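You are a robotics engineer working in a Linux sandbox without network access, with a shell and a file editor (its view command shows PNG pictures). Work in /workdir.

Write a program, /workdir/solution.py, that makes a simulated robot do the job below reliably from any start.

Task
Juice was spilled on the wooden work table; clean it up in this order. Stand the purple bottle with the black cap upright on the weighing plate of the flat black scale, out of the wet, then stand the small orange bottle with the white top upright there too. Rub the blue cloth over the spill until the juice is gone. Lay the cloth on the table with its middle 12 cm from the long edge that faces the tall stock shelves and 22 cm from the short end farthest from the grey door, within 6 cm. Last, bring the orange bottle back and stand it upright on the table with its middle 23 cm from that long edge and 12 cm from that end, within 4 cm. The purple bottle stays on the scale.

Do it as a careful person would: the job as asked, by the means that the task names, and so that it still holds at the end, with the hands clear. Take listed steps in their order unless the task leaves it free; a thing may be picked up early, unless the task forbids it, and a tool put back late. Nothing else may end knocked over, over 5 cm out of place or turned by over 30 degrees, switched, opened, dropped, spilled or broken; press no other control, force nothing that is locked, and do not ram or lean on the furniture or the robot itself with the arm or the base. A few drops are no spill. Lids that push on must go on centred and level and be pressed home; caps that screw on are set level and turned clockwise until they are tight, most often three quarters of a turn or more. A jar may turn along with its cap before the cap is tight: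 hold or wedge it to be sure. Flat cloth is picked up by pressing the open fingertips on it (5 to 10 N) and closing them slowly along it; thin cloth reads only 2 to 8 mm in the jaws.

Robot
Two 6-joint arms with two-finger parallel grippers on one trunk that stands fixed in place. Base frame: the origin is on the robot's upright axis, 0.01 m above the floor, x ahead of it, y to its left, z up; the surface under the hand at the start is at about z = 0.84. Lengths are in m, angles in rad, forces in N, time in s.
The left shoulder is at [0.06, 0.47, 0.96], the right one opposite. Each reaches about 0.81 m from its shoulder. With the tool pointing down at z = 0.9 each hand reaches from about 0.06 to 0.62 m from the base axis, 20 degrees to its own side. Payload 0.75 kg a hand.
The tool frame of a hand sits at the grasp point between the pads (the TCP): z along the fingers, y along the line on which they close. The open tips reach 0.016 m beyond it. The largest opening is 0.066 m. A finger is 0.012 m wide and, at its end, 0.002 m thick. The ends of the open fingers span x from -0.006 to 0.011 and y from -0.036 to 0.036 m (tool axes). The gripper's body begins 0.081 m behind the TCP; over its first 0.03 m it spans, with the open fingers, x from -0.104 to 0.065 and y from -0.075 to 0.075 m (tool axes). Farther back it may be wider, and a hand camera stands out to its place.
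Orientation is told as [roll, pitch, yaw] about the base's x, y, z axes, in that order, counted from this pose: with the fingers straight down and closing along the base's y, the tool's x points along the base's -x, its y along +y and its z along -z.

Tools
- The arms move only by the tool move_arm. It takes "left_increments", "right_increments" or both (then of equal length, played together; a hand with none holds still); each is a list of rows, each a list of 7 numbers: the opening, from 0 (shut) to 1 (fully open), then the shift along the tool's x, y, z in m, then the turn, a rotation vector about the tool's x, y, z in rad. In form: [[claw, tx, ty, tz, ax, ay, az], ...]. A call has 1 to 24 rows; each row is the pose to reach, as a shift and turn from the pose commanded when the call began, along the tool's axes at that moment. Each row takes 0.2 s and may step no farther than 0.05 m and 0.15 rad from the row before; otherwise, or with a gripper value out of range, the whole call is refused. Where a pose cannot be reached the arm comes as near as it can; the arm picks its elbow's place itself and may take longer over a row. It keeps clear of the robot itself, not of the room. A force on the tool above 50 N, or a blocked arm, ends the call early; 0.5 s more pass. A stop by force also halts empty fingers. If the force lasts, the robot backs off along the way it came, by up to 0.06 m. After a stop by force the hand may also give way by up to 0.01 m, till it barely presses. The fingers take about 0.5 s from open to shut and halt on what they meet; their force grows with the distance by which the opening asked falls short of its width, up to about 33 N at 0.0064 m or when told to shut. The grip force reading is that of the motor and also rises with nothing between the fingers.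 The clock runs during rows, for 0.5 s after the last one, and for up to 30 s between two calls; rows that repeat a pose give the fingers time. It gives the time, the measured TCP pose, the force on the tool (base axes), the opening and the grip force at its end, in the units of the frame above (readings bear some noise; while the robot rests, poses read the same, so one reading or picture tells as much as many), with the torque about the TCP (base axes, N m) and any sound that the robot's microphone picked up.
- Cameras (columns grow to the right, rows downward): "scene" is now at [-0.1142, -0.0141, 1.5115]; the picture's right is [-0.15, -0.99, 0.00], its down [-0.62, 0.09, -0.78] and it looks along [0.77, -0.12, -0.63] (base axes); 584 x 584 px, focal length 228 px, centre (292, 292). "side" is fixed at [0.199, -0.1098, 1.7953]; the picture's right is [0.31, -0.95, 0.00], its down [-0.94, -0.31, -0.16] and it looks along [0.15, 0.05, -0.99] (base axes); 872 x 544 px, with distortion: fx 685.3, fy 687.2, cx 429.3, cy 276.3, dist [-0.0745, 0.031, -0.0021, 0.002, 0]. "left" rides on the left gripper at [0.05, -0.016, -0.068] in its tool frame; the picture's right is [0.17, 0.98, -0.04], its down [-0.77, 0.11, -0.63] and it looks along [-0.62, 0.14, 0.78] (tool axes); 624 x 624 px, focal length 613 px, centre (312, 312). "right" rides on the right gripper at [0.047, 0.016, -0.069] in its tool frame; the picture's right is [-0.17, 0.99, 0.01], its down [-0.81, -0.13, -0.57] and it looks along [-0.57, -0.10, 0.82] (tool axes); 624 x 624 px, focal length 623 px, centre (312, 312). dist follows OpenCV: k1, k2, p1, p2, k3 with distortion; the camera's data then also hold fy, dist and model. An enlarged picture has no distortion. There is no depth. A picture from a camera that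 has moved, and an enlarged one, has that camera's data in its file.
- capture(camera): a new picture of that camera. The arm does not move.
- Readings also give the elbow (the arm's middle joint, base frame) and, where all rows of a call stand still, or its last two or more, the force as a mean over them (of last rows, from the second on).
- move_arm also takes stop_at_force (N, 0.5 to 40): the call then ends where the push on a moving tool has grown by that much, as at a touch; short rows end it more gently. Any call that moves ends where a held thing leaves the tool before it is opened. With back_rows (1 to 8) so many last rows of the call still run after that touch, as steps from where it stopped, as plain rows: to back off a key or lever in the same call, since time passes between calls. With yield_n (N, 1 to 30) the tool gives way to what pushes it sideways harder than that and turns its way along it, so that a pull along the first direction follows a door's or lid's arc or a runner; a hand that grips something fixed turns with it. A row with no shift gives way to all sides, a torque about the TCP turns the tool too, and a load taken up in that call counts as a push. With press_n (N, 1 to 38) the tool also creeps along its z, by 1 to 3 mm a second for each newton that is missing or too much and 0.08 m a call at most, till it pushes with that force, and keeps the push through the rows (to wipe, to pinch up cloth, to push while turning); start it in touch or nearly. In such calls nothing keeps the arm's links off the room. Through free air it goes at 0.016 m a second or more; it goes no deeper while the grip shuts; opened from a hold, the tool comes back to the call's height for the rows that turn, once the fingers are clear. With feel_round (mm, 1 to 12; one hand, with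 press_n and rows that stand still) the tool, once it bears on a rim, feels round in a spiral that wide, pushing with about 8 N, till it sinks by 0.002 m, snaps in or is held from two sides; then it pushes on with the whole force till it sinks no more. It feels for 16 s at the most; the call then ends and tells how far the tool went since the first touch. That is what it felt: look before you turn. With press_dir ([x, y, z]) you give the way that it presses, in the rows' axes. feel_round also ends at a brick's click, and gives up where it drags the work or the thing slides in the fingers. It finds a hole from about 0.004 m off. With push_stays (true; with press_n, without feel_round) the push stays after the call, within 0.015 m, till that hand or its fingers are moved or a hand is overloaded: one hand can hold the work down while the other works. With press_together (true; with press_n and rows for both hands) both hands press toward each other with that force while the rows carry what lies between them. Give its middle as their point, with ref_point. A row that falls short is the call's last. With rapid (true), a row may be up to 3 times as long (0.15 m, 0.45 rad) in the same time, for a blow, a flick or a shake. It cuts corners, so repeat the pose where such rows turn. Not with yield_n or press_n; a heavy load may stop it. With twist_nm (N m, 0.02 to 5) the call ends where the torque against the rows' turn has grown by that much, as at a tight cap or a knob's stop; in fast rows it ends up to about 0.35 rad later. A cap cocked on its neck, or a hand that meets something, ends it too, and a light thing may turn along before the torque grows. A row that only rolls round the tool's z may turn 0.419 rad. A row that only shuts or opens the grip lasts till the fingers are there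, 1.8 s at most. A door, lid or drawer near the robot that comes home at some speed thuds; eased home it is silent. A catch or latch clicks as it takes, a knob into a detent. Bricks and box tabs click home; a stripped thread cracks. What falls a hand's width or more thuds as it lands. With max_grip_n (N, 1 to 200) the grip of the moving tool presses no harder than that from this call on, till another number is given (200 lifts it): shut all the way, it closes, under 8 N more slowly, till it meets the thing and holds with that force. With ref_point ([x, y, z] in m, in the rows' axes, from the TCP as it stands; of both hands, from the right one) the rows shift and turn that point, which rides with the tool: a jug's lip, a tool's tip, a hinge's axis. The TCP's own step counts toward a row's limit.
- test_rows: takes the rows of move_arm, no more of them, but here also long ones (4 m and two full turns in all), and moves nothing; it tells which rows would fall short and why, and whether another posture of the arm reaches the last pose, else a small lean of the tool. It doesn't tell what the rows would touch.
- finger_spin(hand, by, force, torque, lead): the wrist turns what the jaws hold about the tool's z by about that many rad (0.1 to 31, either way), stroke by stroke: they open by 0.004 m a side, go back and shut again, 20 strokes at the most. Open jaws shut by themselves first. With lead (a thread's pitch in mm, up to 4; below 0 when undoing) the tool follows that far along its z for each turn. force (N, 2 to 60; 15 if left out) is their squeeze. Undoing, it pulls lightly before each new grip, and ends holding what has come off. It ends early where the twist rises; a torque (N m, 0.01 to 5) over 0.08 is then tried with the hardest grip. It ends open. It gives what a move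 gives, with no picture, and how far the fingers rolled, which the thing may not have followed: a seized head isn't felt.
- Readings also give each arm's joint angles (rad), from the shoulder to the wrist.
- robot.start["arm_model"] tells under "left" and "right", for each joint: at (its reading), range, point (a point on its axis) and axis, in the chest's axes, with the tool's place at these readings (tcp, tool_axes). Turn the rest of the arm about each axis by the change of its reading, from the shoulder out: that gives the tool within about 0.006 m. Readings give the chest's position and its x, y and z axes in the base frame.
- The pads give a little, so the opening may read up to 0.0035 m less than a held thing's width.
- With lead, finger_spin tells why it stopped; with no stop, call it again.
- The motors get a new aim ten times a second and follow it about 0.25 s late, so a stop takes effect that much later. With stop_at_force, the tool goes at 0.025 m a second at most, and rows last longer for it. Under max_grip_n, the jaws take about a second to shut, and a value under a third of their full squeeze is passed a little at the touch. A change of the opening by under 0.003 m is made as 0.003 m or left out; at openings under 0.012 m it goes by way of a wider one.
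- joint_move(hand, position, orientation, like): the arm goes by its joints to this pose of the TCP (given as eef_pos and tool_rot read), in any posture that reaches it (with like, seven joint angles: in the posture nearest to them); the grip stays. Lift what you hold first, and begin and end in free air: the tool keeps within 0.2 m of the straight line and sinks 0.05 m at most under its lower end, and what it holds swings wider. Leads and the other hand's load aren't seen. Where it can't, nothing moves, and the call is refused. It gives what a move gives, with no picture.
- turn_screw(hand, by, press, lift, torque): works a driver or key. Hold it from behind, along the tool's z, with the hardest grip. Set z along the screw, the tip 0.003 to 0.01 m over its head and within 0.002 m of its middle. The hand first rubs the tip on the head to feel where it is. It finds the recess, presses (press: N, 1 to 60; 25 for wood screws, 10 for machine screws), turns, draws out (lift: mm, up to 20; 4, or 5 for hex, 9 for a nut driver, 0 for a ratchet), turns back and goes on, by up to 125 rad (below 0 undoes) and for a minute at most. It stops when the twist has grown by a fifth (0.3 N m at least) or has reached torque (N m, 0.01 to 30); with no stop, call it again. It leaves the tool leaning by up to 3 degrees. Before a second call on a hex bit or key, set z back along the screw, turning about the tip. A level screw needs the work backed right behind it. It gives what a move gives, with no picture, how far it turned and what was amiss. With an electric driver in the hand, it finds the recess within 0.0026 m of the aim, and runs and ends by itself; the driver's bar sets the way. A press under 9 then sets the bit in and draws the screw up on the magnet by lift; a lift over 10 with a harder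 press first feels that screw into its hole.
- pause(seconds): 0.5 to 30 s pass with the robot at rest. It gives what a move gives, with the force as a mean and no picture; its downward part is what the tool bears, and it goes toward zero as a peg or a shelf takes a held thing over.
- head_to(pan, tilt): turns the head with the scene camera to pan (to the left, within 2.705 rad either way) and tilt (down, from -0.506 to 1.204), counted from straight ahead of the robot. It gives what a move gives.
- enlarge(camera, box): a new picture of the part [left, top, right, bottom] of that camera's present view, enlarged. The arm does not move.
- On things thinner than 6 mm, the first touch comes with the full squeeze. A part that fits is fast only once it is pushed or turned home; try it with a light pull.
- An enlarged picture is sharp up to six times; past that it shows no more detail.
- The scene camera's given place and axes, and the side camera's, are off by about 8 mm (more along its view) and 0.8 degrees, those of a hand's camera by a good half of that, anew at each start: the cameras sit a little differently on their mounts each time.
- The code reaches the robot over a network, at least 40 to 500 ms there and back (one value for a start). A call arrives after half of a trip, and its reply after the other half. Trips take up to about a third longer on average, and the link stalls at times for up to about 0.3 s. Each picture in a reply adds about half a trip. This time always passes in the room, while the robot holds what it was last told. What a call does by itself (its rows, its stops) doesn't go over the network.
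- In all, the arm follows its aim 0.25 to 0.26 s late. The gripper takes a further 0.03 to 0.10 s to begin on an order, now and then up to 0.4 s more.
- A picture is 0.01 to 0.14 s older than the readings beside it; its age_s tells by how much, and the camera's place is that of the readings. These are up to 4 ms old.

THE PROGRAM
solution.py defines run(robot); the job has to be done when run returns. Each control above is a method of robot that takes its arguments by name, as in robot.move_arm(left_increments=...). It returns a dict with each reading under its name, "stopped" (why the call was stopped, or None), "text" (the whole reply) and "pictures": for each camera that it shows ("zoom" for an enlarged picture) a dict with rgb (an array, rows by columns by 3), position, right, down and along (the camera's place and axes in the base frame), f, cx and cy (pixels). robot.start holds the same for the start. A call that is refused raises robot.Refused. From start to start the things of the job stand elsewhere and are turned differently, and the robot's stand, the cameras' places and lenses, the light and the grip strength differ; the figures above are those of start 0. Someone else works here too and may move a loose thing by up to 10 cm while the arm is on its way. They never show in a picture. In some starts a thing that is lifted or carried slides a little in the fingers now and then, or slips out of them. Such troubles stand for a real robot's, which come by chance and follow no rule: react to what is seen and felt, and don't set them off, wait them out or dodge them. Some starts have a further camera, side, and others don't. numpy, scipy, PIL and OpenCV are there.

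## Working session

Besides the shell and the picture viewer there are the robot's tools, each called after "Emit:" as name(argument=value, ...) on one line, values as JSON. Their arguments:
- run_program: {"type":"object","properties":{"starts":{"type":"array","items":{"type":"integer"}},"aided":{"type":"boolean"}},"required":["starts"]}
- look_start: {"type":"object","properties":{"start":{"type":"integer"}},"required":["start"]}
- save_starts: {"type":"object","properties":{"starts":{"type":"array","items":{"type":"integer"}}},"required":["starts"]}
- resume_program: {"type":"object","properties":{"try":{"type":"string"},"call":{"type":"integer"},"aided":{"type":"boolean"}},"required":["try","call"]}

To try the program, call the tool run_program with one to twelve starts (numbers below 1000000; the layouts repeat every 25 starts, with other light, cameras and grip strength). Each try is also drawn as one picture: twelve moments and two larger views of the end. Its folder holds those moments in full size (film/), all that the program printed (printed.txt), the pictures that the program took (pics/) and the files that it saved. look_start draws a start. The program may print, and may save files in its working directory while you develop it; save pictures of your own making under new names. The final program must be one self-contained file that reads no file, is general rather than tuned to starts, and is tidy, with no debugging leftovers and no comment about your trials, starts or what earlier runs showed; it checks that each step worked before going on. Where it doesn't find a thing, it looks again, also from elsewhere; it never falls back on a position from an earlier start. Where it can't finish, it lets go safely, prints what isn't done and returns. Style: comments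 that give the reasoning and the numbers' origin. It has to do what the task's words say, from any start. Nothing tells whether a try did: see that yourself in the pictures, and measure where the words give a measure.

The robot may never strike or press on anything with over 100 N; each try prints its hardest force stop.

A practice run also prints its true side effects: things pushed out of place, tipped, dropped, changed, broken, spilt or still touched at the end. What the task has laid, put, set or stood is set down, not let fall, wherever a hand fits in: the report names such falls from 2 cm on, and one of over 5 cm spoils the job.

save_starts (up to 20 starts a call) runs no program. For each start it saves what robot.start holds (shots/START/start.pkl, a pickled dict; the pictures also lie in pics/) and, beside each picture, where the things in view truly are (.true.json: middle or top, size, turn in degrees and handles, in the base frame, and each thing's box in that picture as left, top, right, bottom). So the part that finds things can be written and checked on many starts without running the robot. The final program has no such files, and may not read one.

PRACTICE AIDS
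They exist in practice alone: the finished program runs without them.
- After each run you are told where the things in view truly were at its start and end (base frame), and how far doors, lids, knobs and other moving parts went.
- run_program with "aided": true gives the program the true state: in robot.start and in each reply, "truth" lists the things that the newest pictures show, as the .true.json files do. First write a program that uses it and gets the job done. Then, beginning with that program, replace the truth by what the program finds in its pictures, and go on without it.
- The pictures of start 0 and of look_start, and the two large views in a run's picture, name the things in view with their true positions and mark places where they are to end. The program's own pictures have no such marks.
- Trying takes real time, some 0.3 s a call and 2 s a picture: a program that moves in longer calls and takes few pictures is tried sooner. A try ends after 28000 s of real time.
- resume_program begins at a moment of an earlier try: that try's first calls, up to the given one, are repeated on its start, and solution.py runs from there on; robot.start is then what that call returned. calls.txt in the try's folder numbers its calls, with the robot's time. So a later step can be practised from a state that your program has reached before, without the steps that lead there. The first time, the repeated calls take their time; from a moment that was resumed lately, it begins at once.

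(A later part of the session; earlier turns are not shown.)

View /workdir/dev/o.png

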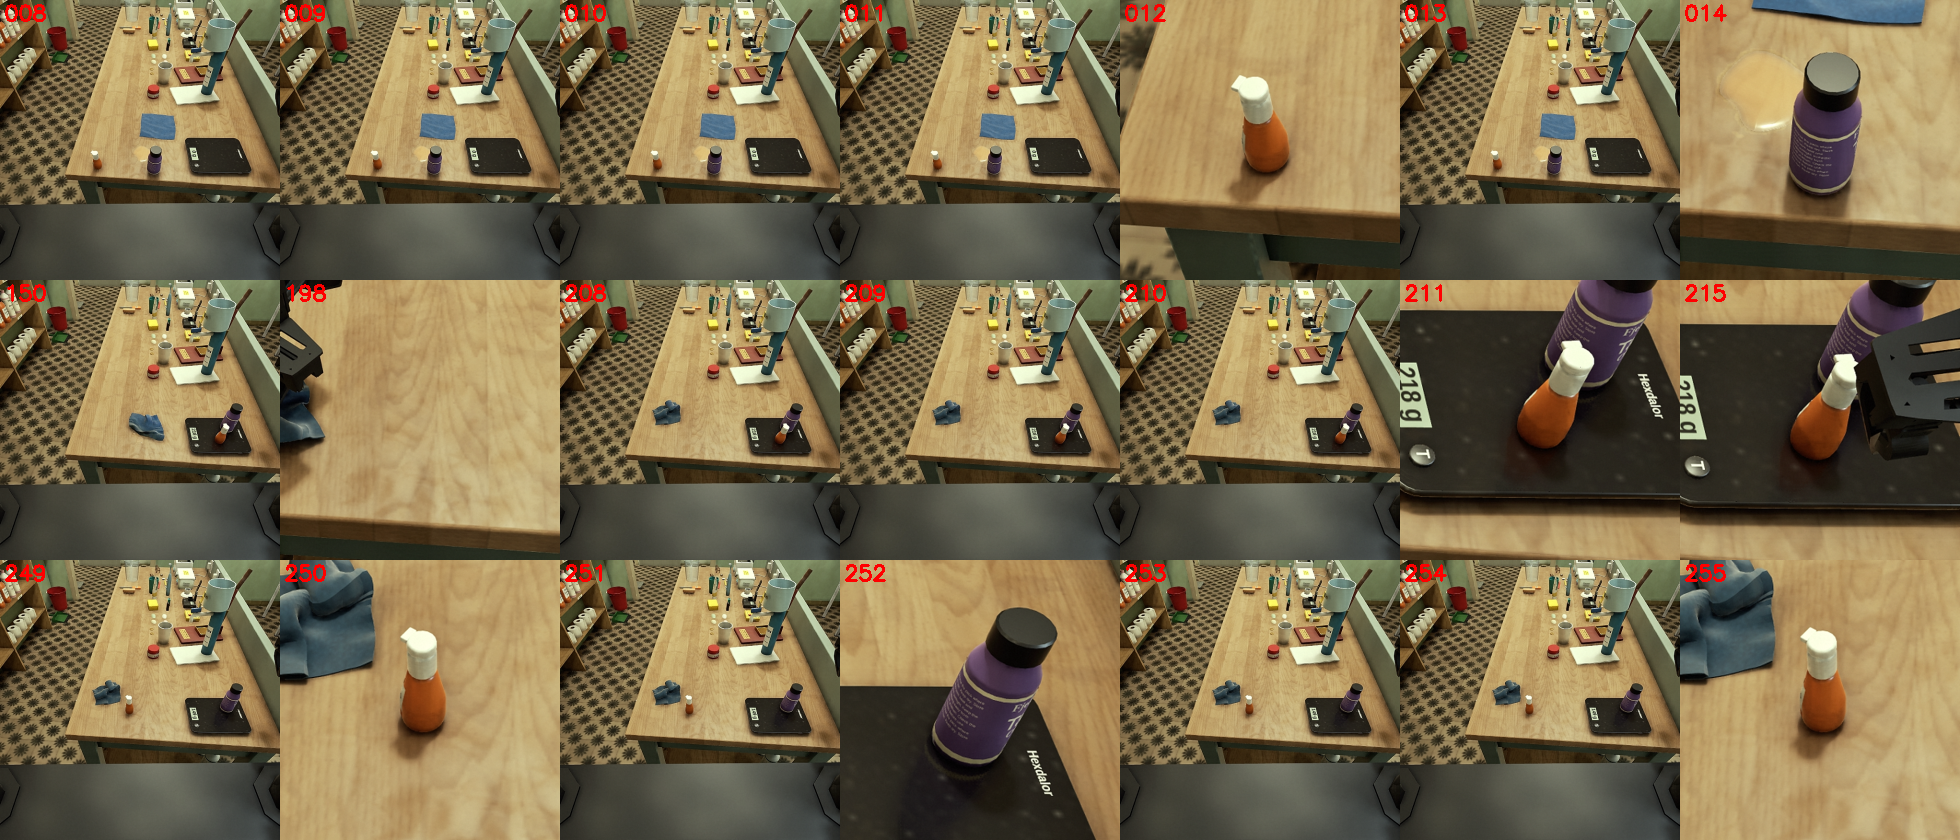

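```bash
cd /workdir && python3 - <<'E'
import glob,cv2,numpy as np,json
before={15:120,16:153,17:162,18:152,19:164,20:164,21:168,22:158,23:163,24:124}
close={15:198,16:214,17:223,18:198,19:222,20:237,21:227,22:217,23:236,24:184}
def top(f):
    j=json.load(open(f.replace('.png','.json'))); im=cv2.imread(f)
    xs=np.linspace(0.62,0.12,330); ys=np.linspace(0.42,-0.42,554)
    X,Y=np.meshgrid(xs,ys,indexing='ij'); P=np.stack([X,Y,np.full_like(X,0.84)],-1)-np.array(j['position'])
    z=P@np.array(j['along']); u=j['cx']+j['f']*(P@np.array(j['right']))/z; v=j['cy']+j['f']*(P@np.array(j['down']))/z
    return cv2.remap(im,u.astype('f4'),v.astype('f4'),cv2.INTER_CUBIC)
rows=[]
for s in range(15,25):
    fs=sorted(glob.glob(f'runs/033_start{s}/pics/*_zoom.png'))
    ov=[f for f in fs if json.load(open(f.replace('.png','.json')))['f']<700]
    b=[f for f in ov if int(f.split('/')[-1][:3])<=before[s]][-1]
    c=cv2.imread(f'runs/033_start{s}/pics/{close[s]:03d}_zoom.png')
    r=np.hstack([top(ov[0]),top(b),cv2.resize(c,(330,330),interpolation=cv2.INTER_AREA),top(ov[-1])])
    cv2.putText(r,str(s),(4,24),0,0.9,(0,0,255),2); rows.append(r)
cv2.imwrite('dev/o.png',np.vstack(rows[:5])); cv2.imwrite('dev/o2.png',np.vstack(rows[5:]))
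E
```

```text
(no output)
```

View /workdir/dev/o.png

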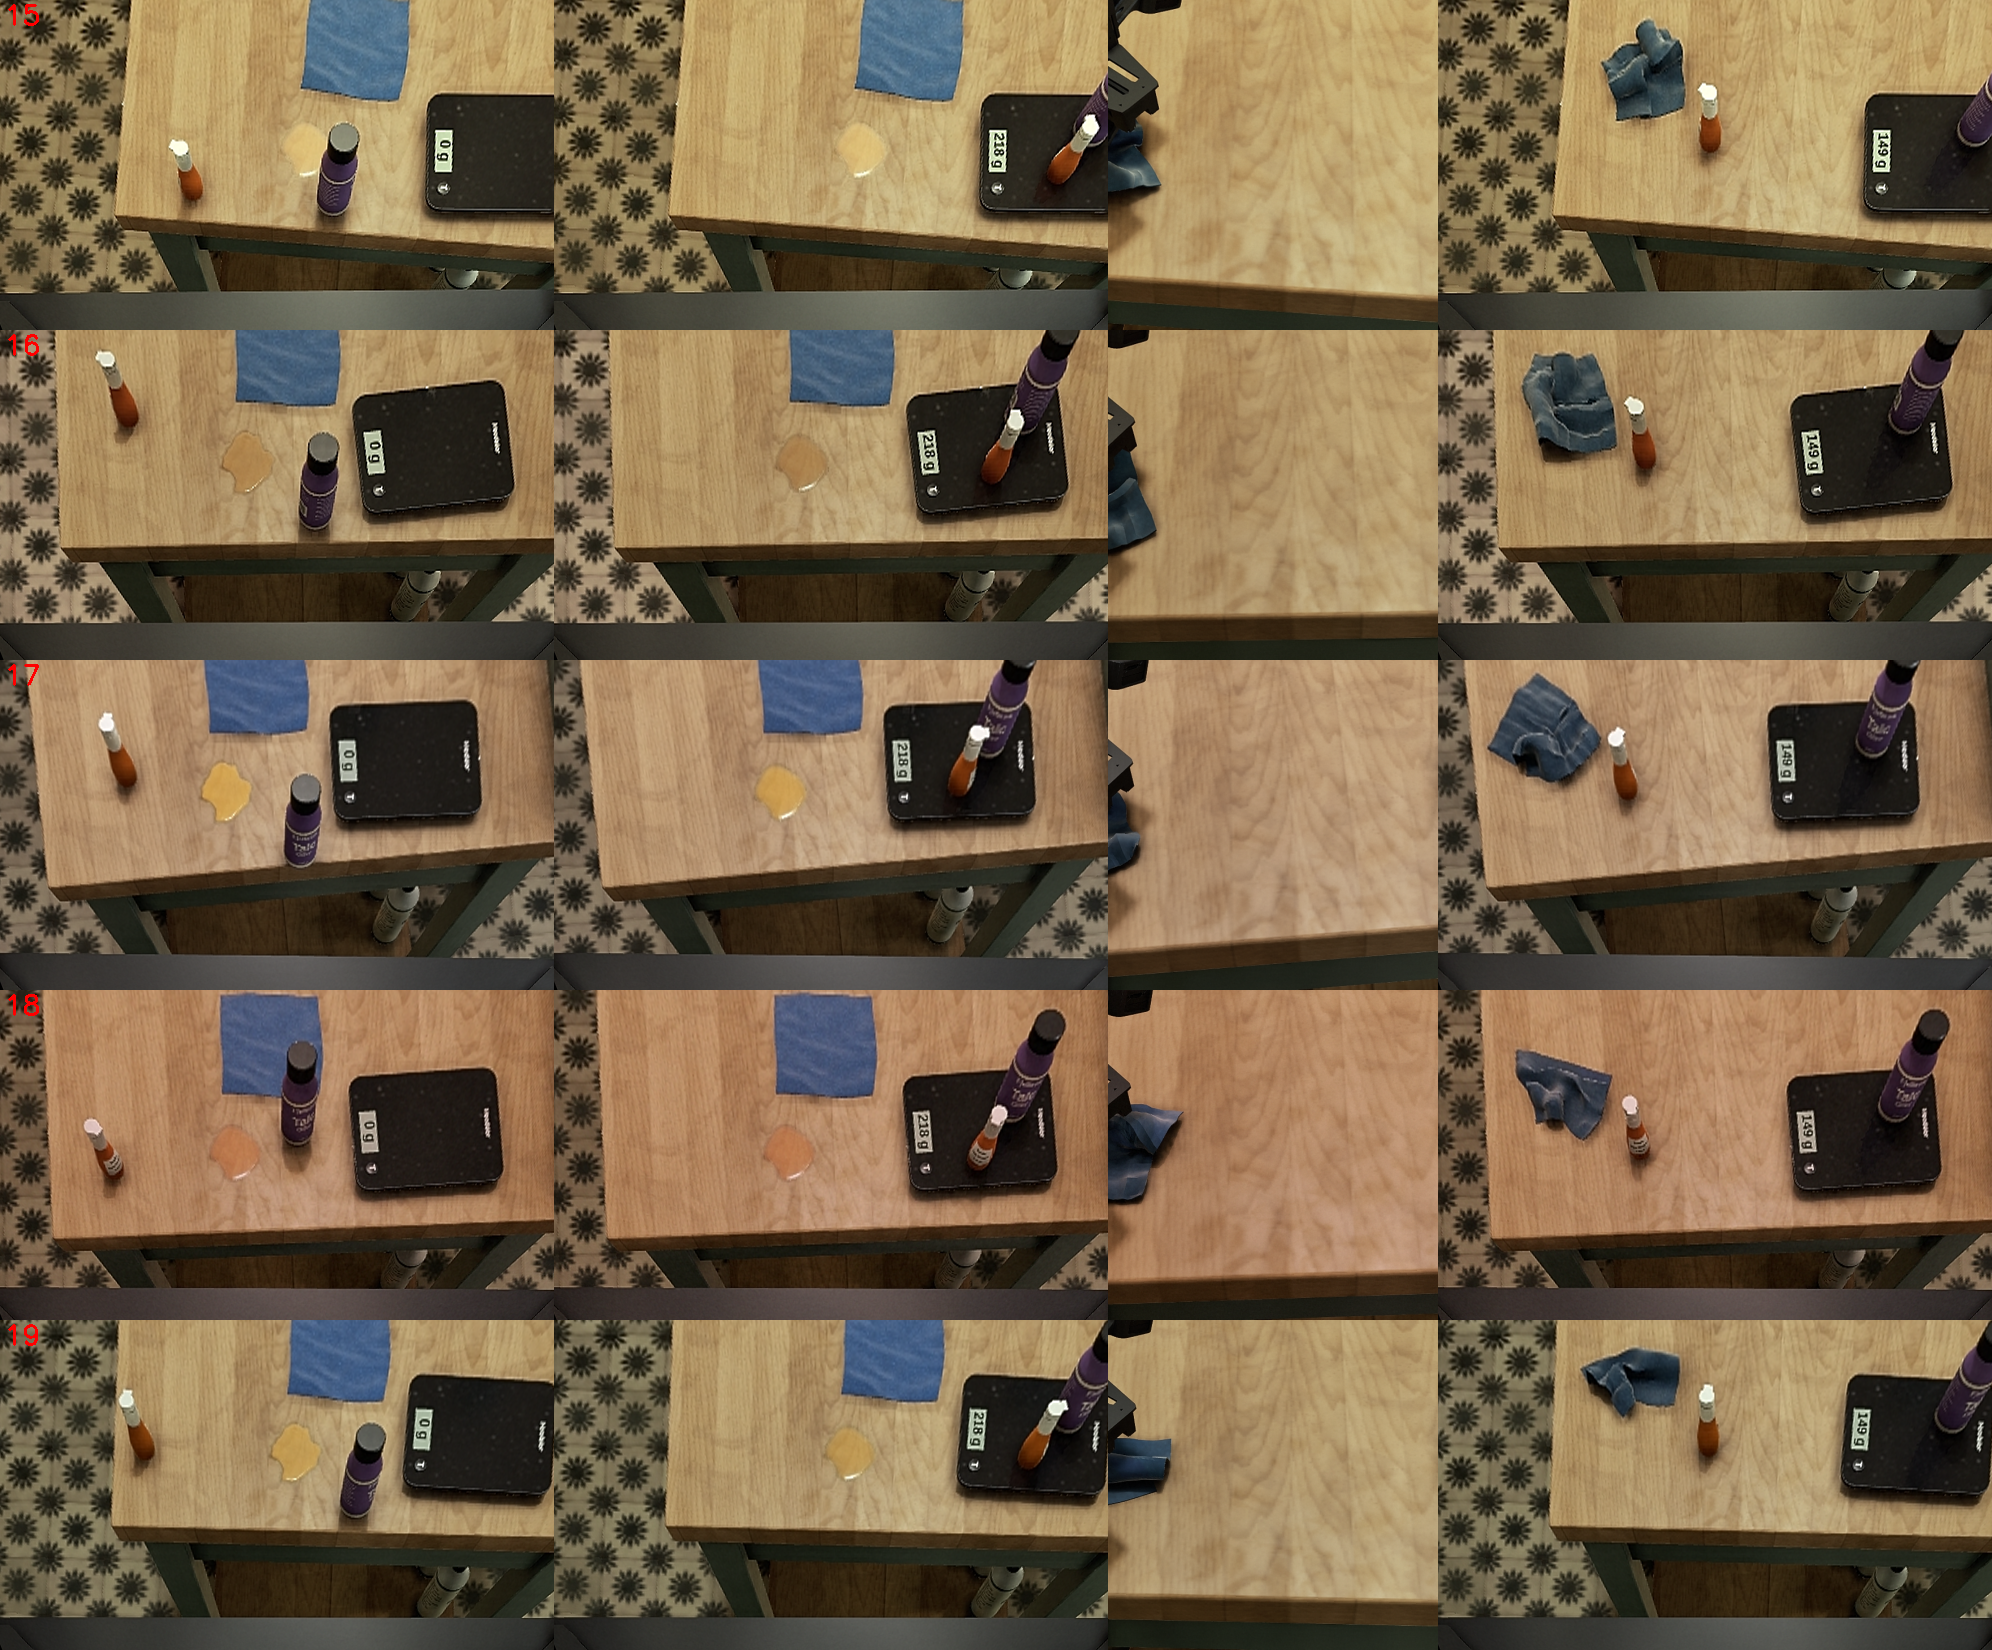

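View /workdir/dev/o2.png

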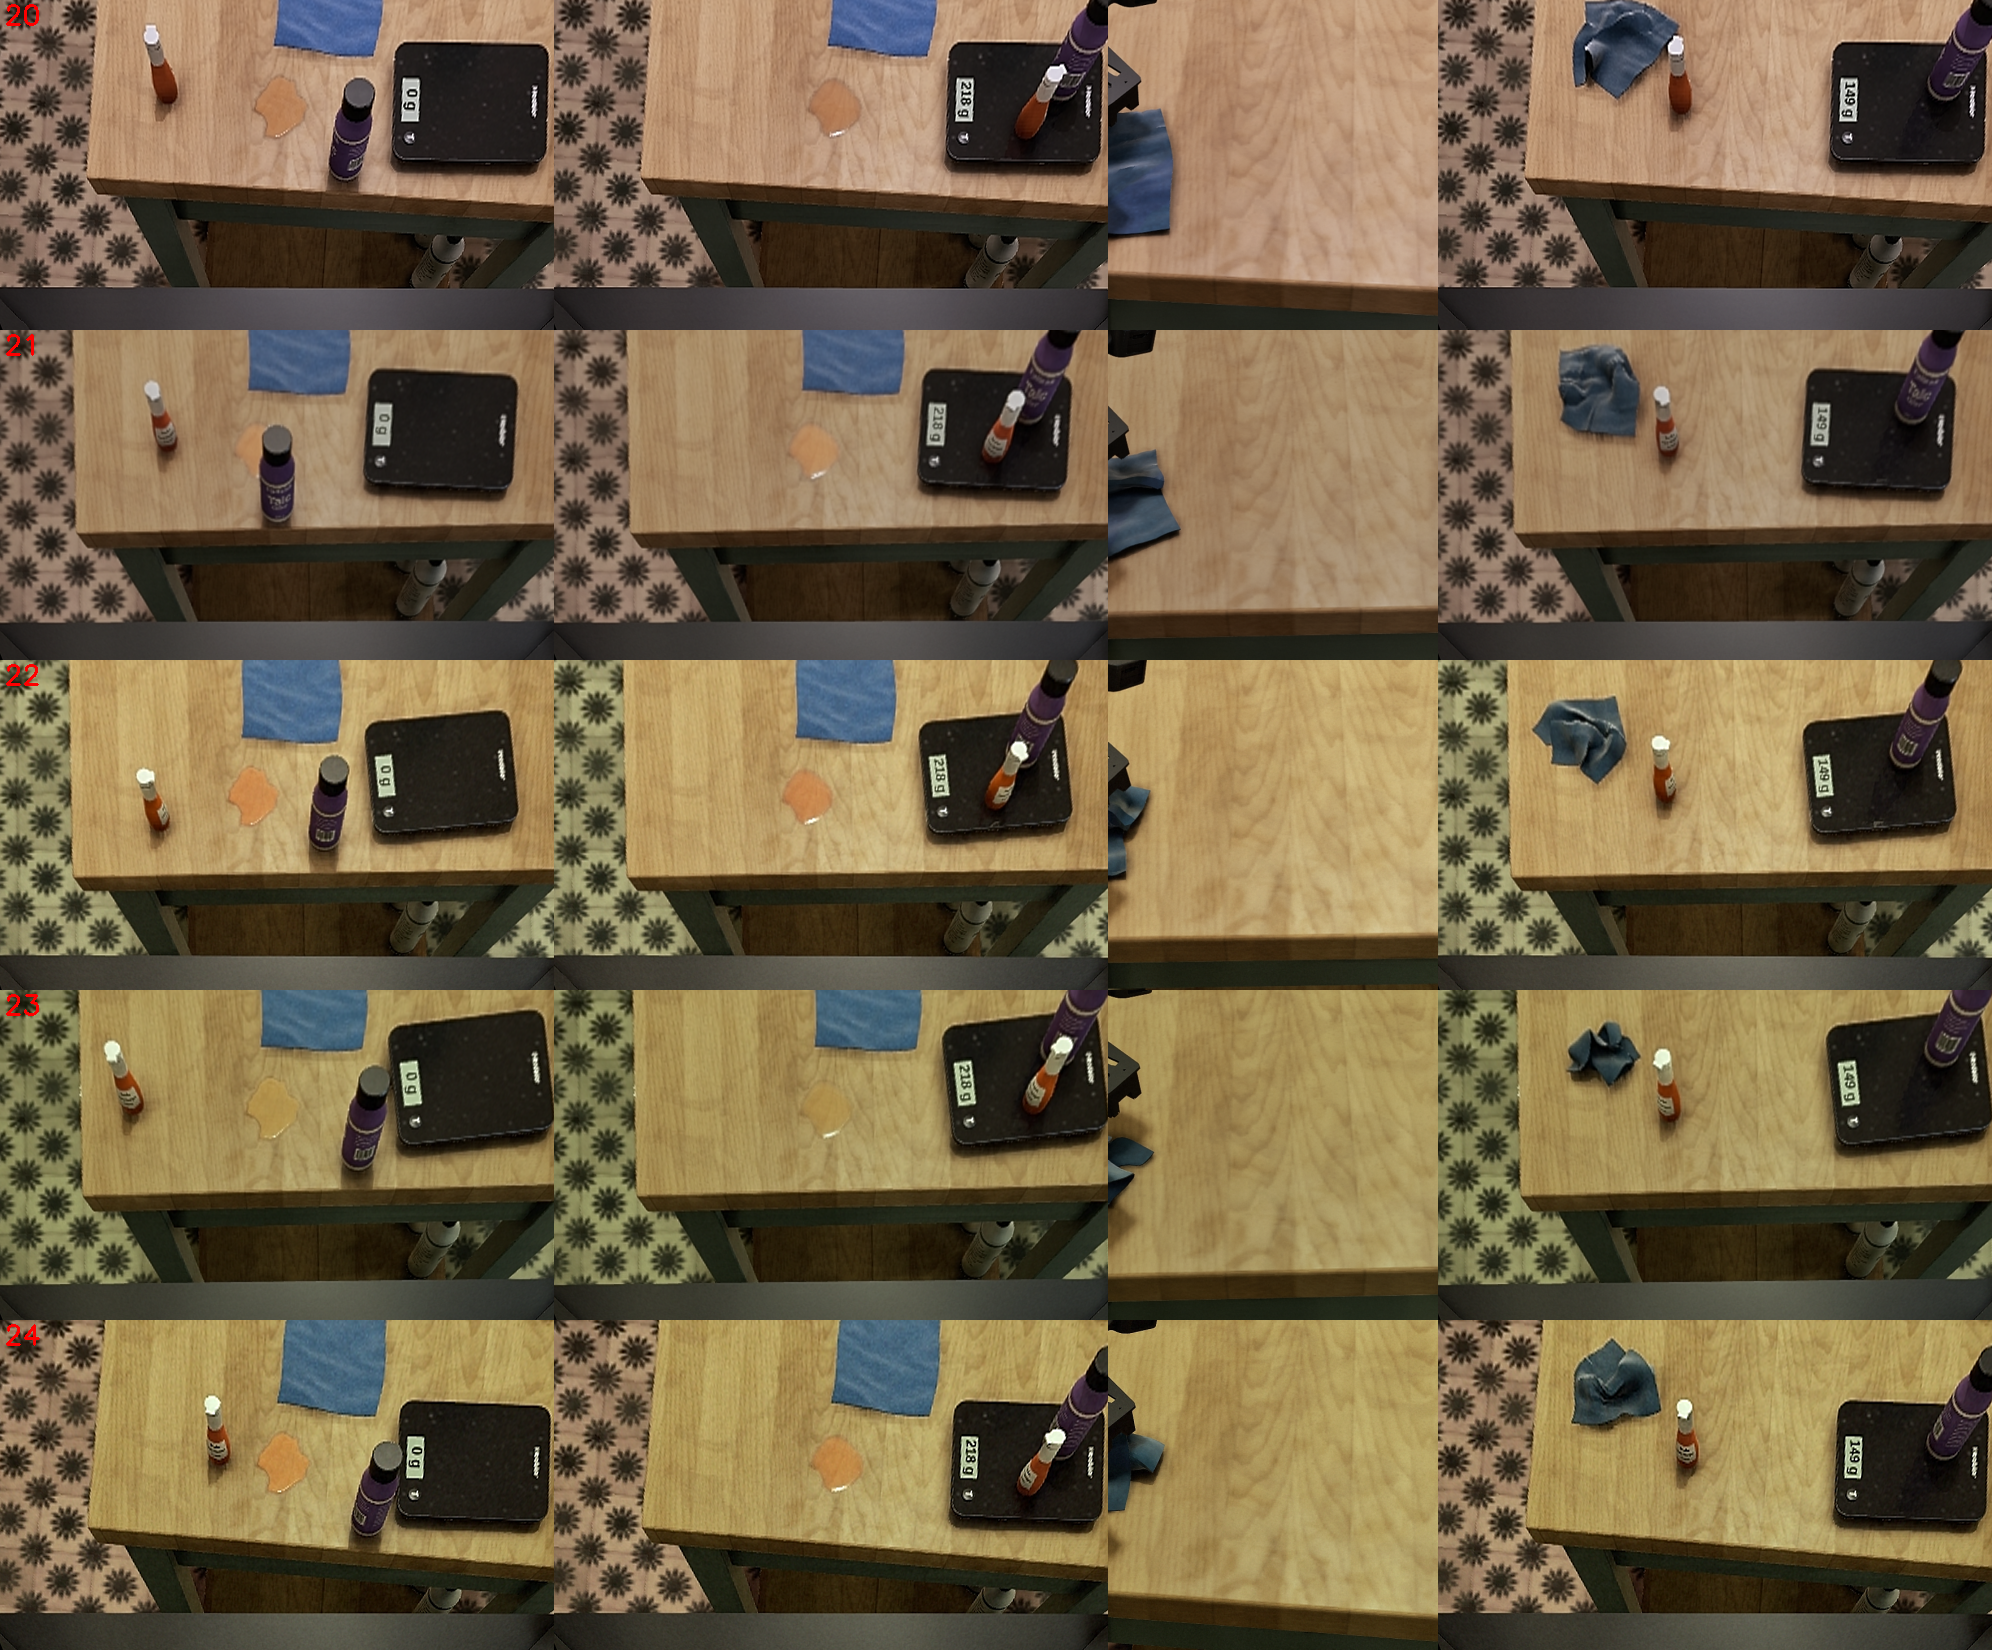

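```bash
cd /workdir && grep -n "def " solution.py | sed -n '50,120p'; awk '/def .*cloth/{p=1} p{print NR": "$0}' solution.py | grep -n "" >/dev/null; sed -n '104,168p' runs/033_start15/calls.txt | cut -c1-140
```

```text
458:    def find_spill(self, view):
468:    def sight_bottle(self, bottle, view, pixel, axis):
478:    def postures(self, bottle, view, pixel):
505:def oriented(angles):
510:def tool_axes(azimuth, lean):
518:    def __init__(self, robot, side):
532:    def read(self, reply):
538:    def from_map(self, point):
545:    def azimuth(self, point):
548:    def wrist(self, tcp, axes):
552:    def bends(self, tcp, axes):
558:    def raised(self, tcp, axes, lead):
566:    def lean_for(self, point, least=0.0, azimuth=None):
574:    def drawn_in(self, tcp, axes):
580:    def play(self, poses, **options):
600:    def angles(self, tcp, axes):
605:    def line(self, start, end, step):
613:    def go(self, tcp, axes=None, claw=None, step=0.04, dwell=0, **options):
619:    def glide(self, *poses):
637:    def trim(self, tcp):
644:    def work_fingers(self, claw, rows, **options):
649:    def touch_down(self, force):
659:    def aloft(self, tcp, axes):
664:    def rise(self):
668:    def travel(self, tcp, axes, claw):
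675:    def face(self, point):
680:    def park(self):
689:    def let_go(self):
709:    def __init__(self, robot):
720:    def look(self, camera, box=None):
734:    def look_at(self, *points):
742:    def overview(self):
745:    def close_up(self, point, radius):
748:    def turn_head(self, pan):
752:    def search(self, name, finder):
771:    def posture(self, bottle, readings):
785:    def find_bottle(self, bottle):
786:        def finder(view):
802:    def find_cloth(self):
805:    def note_spill(self, view):
812:    def neighbour(self, bottle):
818:    def calibrate(self, arm):
826:        def model(error):
836:    def approach_azimuth(self, arm, bottle, foot):
841:        def room(aside):
848:    def home_in(self, arm, bottle, on_map, stations):
882:    def close_on(self, arm, bottle, seen, earlier, offset, axes):
899:    def check_hold(self, arm, bottle, hold):
905:        def fit(foot):
912:    def route(self, bottle, start, end):
927:    def carry(self, arm, bottle, hold, start, goal):
952:    def set_down(self, arm, bottle, hold, target, axes):
962:    def relay_spot(self):
973:    def move_bottle(self, bottle, on_map, goal):
976:        def lean(arm):
1002:    def raise_bottle(self, bottle, on_map):
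1008:        def lean(arm):
1017:        def along(axis):  # the wrist rolls by 3 at most; the closing jaws turn the bottle by the rest
1042:    def stand(self, bottle, goal, good, set_down=False):
1058:    def spot_on_cloth(self, arm, cloth):
1066:    def land_on_cloth(self, arm, spot, axes, claw, force):
1081:    def slide_cloth(self, cloth, middle):
1085:        def lean(arm):
1097:    def pinch_cloth(self, arm, cloth):
1121:    def draw_cloth(self, arm, spot):
1132:    def rub(self, arm, crosswise):
1151:    def film(self):
1157:    def wipe(self):
1193:    def lay_cloth(self):
1209:    def mending(self):
1217:    def free_hands(self):
104 103.6 s enlarge
105 106.2 s move_arm
106 108.0 s move_arm
107 109.5 s move_arm
108 109.5 s capture
109 111.8 s move_arm
110 113.2 s move_arm
111 116.7 s move_arm
112 117.7 s move_arm
113 119.1 s move_arm
114 121.8 s move_arm
115 122.7 s joint_move
116 122.8 s enlarge
117 125.3 s move_arm
118 127.2 s move_arm
119 128.6 s move_arm
120 128.7 s capture
121 131.0 s move_arm
122 132.4 s move_arm
123 134.6 s move_arm
124 135.7 s move_arm
125 137.1 s move_arm
126 139.8 s move_arm
127 140.6 s joint_move
128 140.7 s enlarge
129 143.8 s move_arm
130 145.7 s move_arm
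131 147.1 s move_arm
132 147.2 s capture
133 149.6 s move_arm
134 151.0 s move_arm
135 151.9 s move_arm
136 153.6 s move_arm
137 155.8 s move_arm
138 157.2 s move_arm
139 158.6 s move_arm
140 159.8 s move_arm
141 159.9 s capture
142 162.2 s move_arm
143 163.6 s move_arm
144 164.5 s move_arm
145 165.7 s move_arm
146 167.9 s move_arm
147 169.3 s move_arm
148 170.5 s move_arm
149 171.8 s move_arm
150 171.8 s capture
151 174.1 s move_arm
152 180.7 s move_arm
153 183.7 s move_arm
154 184.7 s move_arm
155 187.3 s move_arm
156 189.6 s move_arm
157 195.0 s move_arm
158 200.4 s move_arm
159 201.6 s move_arm
160 207.0 s move_arm
161 212.4 s move_arm
162 214.2 s move_arm
163 219.7 s move_arm
164 225.1 s move_arm
165 226.3 s move_arm
166 231.3 s move_arm
167 231.4 s enlarge
168 234.9 s move_arm
```

```bash
cd /workdir && sed -n '1056,1285p' solution.py; for s in 15 16 17 18 19 20 21 22 23 24; do cmp solution.py runs/033_start$s/solution.py && echo same $s; done
```

```text
    # -------------------------------------------------------------------------------------- cloth

    def spot_on_cloth(self, arm, cloth):
        """Where this arm sets its fingers on the cloth: near the middle, or as much nearer to its
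        shoulder as reach demands, and well inside the hem."""
        depth = ndimage.distance_transform_edt(cloth) * CELL
        spots = MAP[depth >= min(0.035, 0.8 * depth.max())]
        stretch = length((spots - arm.shoulder) * FLAT)
        return spots[np.argmin(length(spots - MAP[cloth].mean(axis=0)) + 3 * np.maximum(stretch - 0.64, 0))]

    def land_on_cloth(self, arm, spot, axes, claw, force):
        """Set the fingertips on the spot, after a look that it isn't bare wood by now. Wet cloth in
        the hand's shadow is nearly black."""
        tcp = arm.from_map(spot) - TIP * axes[:, 2]
        if arm.parked:
            arm.travel(tcp + 0.045 * UP, axes, claw)
        else:
            arm.go(tcp + 0.04 * UP, axes)
        arm.go(tcp + 0.014 * UP, claw=claw, step=0.01)
        if claw >= 0.5:
            view, patch = self.look(arm.side), arm.from_map(spot) + lathe([(0, 0.012)])
            if view.share("blue", patch) + view.share("black", patch) < 0.25:
                raise Setback("the cloth has been moved")
        return arm.touch_down(force)

    def slide_cloth(self, cloth, middle):
        """Press two fingertips on the cloth and slide it till its middle is here."""
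        shift = middle - MAP[cloth].mean(axis=0)

        def lean(arm):
            spot = arm.from_map(self.spot_on_cloth(arm, cloth))
            return max(arm.lean_for(spot), arm.lean_for(spot + shift))

        arm = min(self.arms.values(), key=lean)
        if lean(arm) > 1:
            raise Setback("the cloth is out of reach")
        spot = self.spot_on_cloth(arm, cloth)
        self.land_on_cloth(arm, spot, tool_axes(arm.azimuth(spot), lean(arm)), 0.5, 4)
        arm.go(arm.aim + shift, step=0.008, press_n=3)
        arm.go(arm.aim + 0.05 * UP)

    def pinch_cloth(self, arm, cloth):
        """Pinch up the cloth's middle. Both tips have to bear on it, but the hand may be rolled by
        0.1 against its reading. Rolled hard to one side, the open hand touches down higher than the
        nearly shut one, by the tips' travel times the true roll: both sides together give it."""
        spot = self.spot_on_cloth(arm, cloth)
        azimuth = arm.azimuth(spot)
        level = tool_axes(azimuth, arm.lean_for(arm.from_map(spot)))
        roll = 0
        for side in (1, -1):
            axes = turned(0.17 * side * heading(azimuth)) @ level
            wide, narrow = (self.land_on_cloth(arm, spot, axes, claw, 5) for claw in (1, 0.2))
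            roll += arm.axes[2, 1] / 2 - side * (wide - narrow) / (0.8 * FULL_OPENING)
        axes = turned(np.clip(roll, -0.15, 0.15) * heading(azimuth)) @ level
        for _ in range(2):
            self.land_on_cloth(arm, spot, axes, 1, 8)
            try:
                arm.work_fingers(0, 21, press_n=8, max_grip_n=200)
            except Setback:  # a fold that springs from between the tips stops the call
                arm.work_fingers(0, 7, press_n=8)
            arm.go(arm.aim + 0.025 * UP, step=0.015)
            if arm.width > PINCHED:
                return
        raise Setback("the fingers didn't catch the cloth")

    def draw_cloth(self, arm, spot):
        """Take the pinched cloth to the spot, so low that its skirt stays spread on the table."""
        spot = arm.from_map(spot)
        azimuth = arm.azimuth(spot)
        # The lean has to do for rubbing 5 cm farther out, though not for lifting there.
        axes = tool_axes(azimuth, arm.lean_for(spot + 0.05 * heading(azimuth) - 0.03 * UP))
        tcp = spot - TIP * axes[:, 2] + 0.018 * UP
        arm.glide((arm.tcp * FLAT + tcp * UP, arm.axes), (tcp, axes), (tcp - 0.005 * UP, axes))
        if arm.width < PINCHED:
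            raise Setback("the cloth slipped out")

    def rub(self, arm, crosswise):
        """Rub to and fro over the whole spill, in strokes 15 mm apart: the width of the fingertips
        with the cloth under them. The tips stay 3 cm from the table's edges."""
        measures = self.table.measure(MAP[self.spill])
        low, high = np.maximum(measures.min(axis=0) - 0.005, 0.03), measures.max(axis=0) + 0.005
        count = int((high - low)[1 - crosswise] / 0.015) + 1
        corners = np.array([((k + end) % 2, (k + 0.5) / count) for k in range(count) for end in (0, 1)])
        if crosswise:
            corners = corners[:, ::-1]
        middle = self.table.place((low + high) / 2)
        track = [middle, *map(self.table.place, low + (high - low) * corners), middle]
        shifts = polyline(track, 0.012)[1:] - middle
        start = arm.aim * FLAT
        for first in range(0, len(shifts), 24):  # each call sets out from the height then reached
            points = start + shifts[first:first + 24] + arm.aim * UP
            arm.play([(point, arm.aim_axes, 0) for point in points], press_n=4)
            if arm.width < PINCHED:
                raise Setback("the cloth slipped out")

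    def film(self):
        """How the wood where the spill was differs from that round it, in patches 2 cm across."""
        view = self.close_up(MAP[self.spill].mean(axis=0), 0.15)
        wiped = ndimage.binary_dilation(self.spill, disc(0.01 / CELL))
        return averaged(self.table.oddness(view), 0.01)[wiped]

    def wipe(self):
        """Rub the spill till it is gone, and leave the cloth about at its place. The cloth soaks up
        the puddle at once, but a faint film takes about two passes."""
        middle, place = MAP[self.spill].mean(axis=0), self.table.place(CLOTH_PLACE)
        arm = min(self.arms.values(), key=lambda arm: length([middle, place] - arm.shoulder).sum())
        # Beside the spill on the arm's side, neither the hand nor its shadow is in the head's way.
        side, end = self.table.measure(middle)
        aside = self.table.place([max(side - np.sign(arm.shoulder[1]) * 0.18, 0.07), max(end, 0.1)])
        before = None
        for _ in range(ATTEMPTS):
            with self.mending():
                if arm.claw > 0:
                    cloth = self.find_cloth()
                    centre = MAP[cloth].mean(axis=0)
                    if arm.lean_for(arm.from_map(centre)) > 0.5:  # too flat a hand to pinch with
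                        self.slide_cloth(cloth, (centre + 2 * middle) / 3)
                        continue
                    self.pinch_cloth(arm, cloth)
                self.draw_cloth(arm, middle)
                arm.touch_down(4)
                for crosswise in (0, 1, 0):
                    self.rub(arm, crosswise)
                self.draw_cloth(arm, aside)
                film = self.film()
                # Clean wood stays under 4 units. A mark that more rubbing doesn't change is grain.
                if length(film).max() < 4 or (before is not None and length(film - before).max() < 1.5):
                    break
                before = film
        else:
            raise Lost("the juice could not be wiped up")
        with self.mending():
            self.draw_cloth(arm, place)
            arm.touch_down(4)
            arm.work_fingers(0.9, 10, press_n=3)  # opening against the table smooths the fold out
            arm.go(arm.aim + 0.05 * UP, step=0.015)

    def lay_cloth(self):
        """Shift the cloth till its middle is within 2.5 cm (of the 6 allowed) of its place, and no
        corner lies where the orange bottle is to stand."""
        place = self.table.place(CLOTH_PLACE)
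        for attempt in range(ATTEMPTS):
            cloth = self.find_cloth()
            if (length(MAP[cloth].mean(axis=0) - place) < (0.025 if attempt < 2 else 0.04)
                    and length(MAP[cloth] - self.table.place(BOTTLE_PLACE)).min() > 0.03):
                return
            with self.mending():
                self.slide_cloth(cloth, place)
        raise Lost("the cloth could not be laid in its place")

    # -------------------------------------------------------------------------------------- steps

    @contextmanager
    def mending(self):
        """After a setback, free the hands; the caller then looks and tries again."""
        try:
            yield
        except (Setback, self.robot.Refused) as setback:
            print(f"Trying again: {setback}")
            self.free_hands()

    def free_hands(self):
        for arm in self.arms.values():
            for _ in range(3):
                with suppress(Setback, self.robot.Refused):
                    arm.let_go()
                    arm.park()
                    break
            else:
                raise Lost(f"the {arm.side} arm is stuck")

    def weighed(self, foot):
        """Whether a bottle with this foot stands wholly on the weighing plate."""
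        return np.all(abs((foot - self.table.on_plate()) @ self.table.scale_axes.T) < PLATE_HALF - 0.02)

    def survey(self):
        self.free_hands()
        self.turn_head(0.0)
        self.table = self.search("table's corner", Table.find)
        self.search("scale", self.table.find_scale)
        self.note_spill(self.overview())
        self.find_bottle(ORANGE)

    # The bottles take opposite corners of the plate, 8 cm apart, the small one nearer to the hands.
    def clear_purple(self, set_down=False):
        self.stand(PURPLE, lambda: self.table.on_plate(0.03, -0.025), self.weighed, set_down)

    def clear_orange(self):
        self.stand(ORANGE, lambda: self.table.on_plate(-0.036, 0.02), self.weighed)

    def clear_juice(self):
        """Wipe, and look the whole work area over again once the cloth is out of the way."""
        self.search("spill", self.note_spill)
        for _ in range(3):
            self.wipe()
            self.free_hands()
            self.spill = self.table.find_spill(self.overview())
            if self.spill is None:
                return
        raise Lost("juice is still to be seen")

    def return_orange(self, set_down=False):
        place = self.table.place(BOTTLE_PLACE)
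        self.stand(ORANGE, place.copy, lambda foot: length(foot - place) < 0.02, set_down)

    def check_all(self):
        """Things may have been moved meanwhile: look at each again, and put right what isn't."""
        self.clear_purple(set_down=True)
        self.lay_cloth()
        self.return_orange(set_down=True)


def run(robot):
    job = Job(robot)
    steps = [("finding the things", job.survey),
             ("the purple bottle onto the scale", job.clear_purple),
             ("the orange bottle onto the scale", job.clear_orange),
             ("wiping up the juice", job.clear_juice),
             ("the cloth to its place", job.lay_cloth),
             ("the orange bottle back onto the table", job.return_orange),
             ("the last check", job.check_all)]
    for number, (_, step) in enumerate(steps):
        try:
            step()
        except Exception as reason:  # whatever it is, nothing may stay in the hands
            with suppress(Lost):
                job.free_hands()
            print(f"Stopped: {reason}. Not done: {', '.join(name for name, _ in steps[number:])}.")
            return
    print("The job is done.")
same 15
same 16
same 17
same 18
same 19
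same 20
same 21
same 22
same 23
same 24
```

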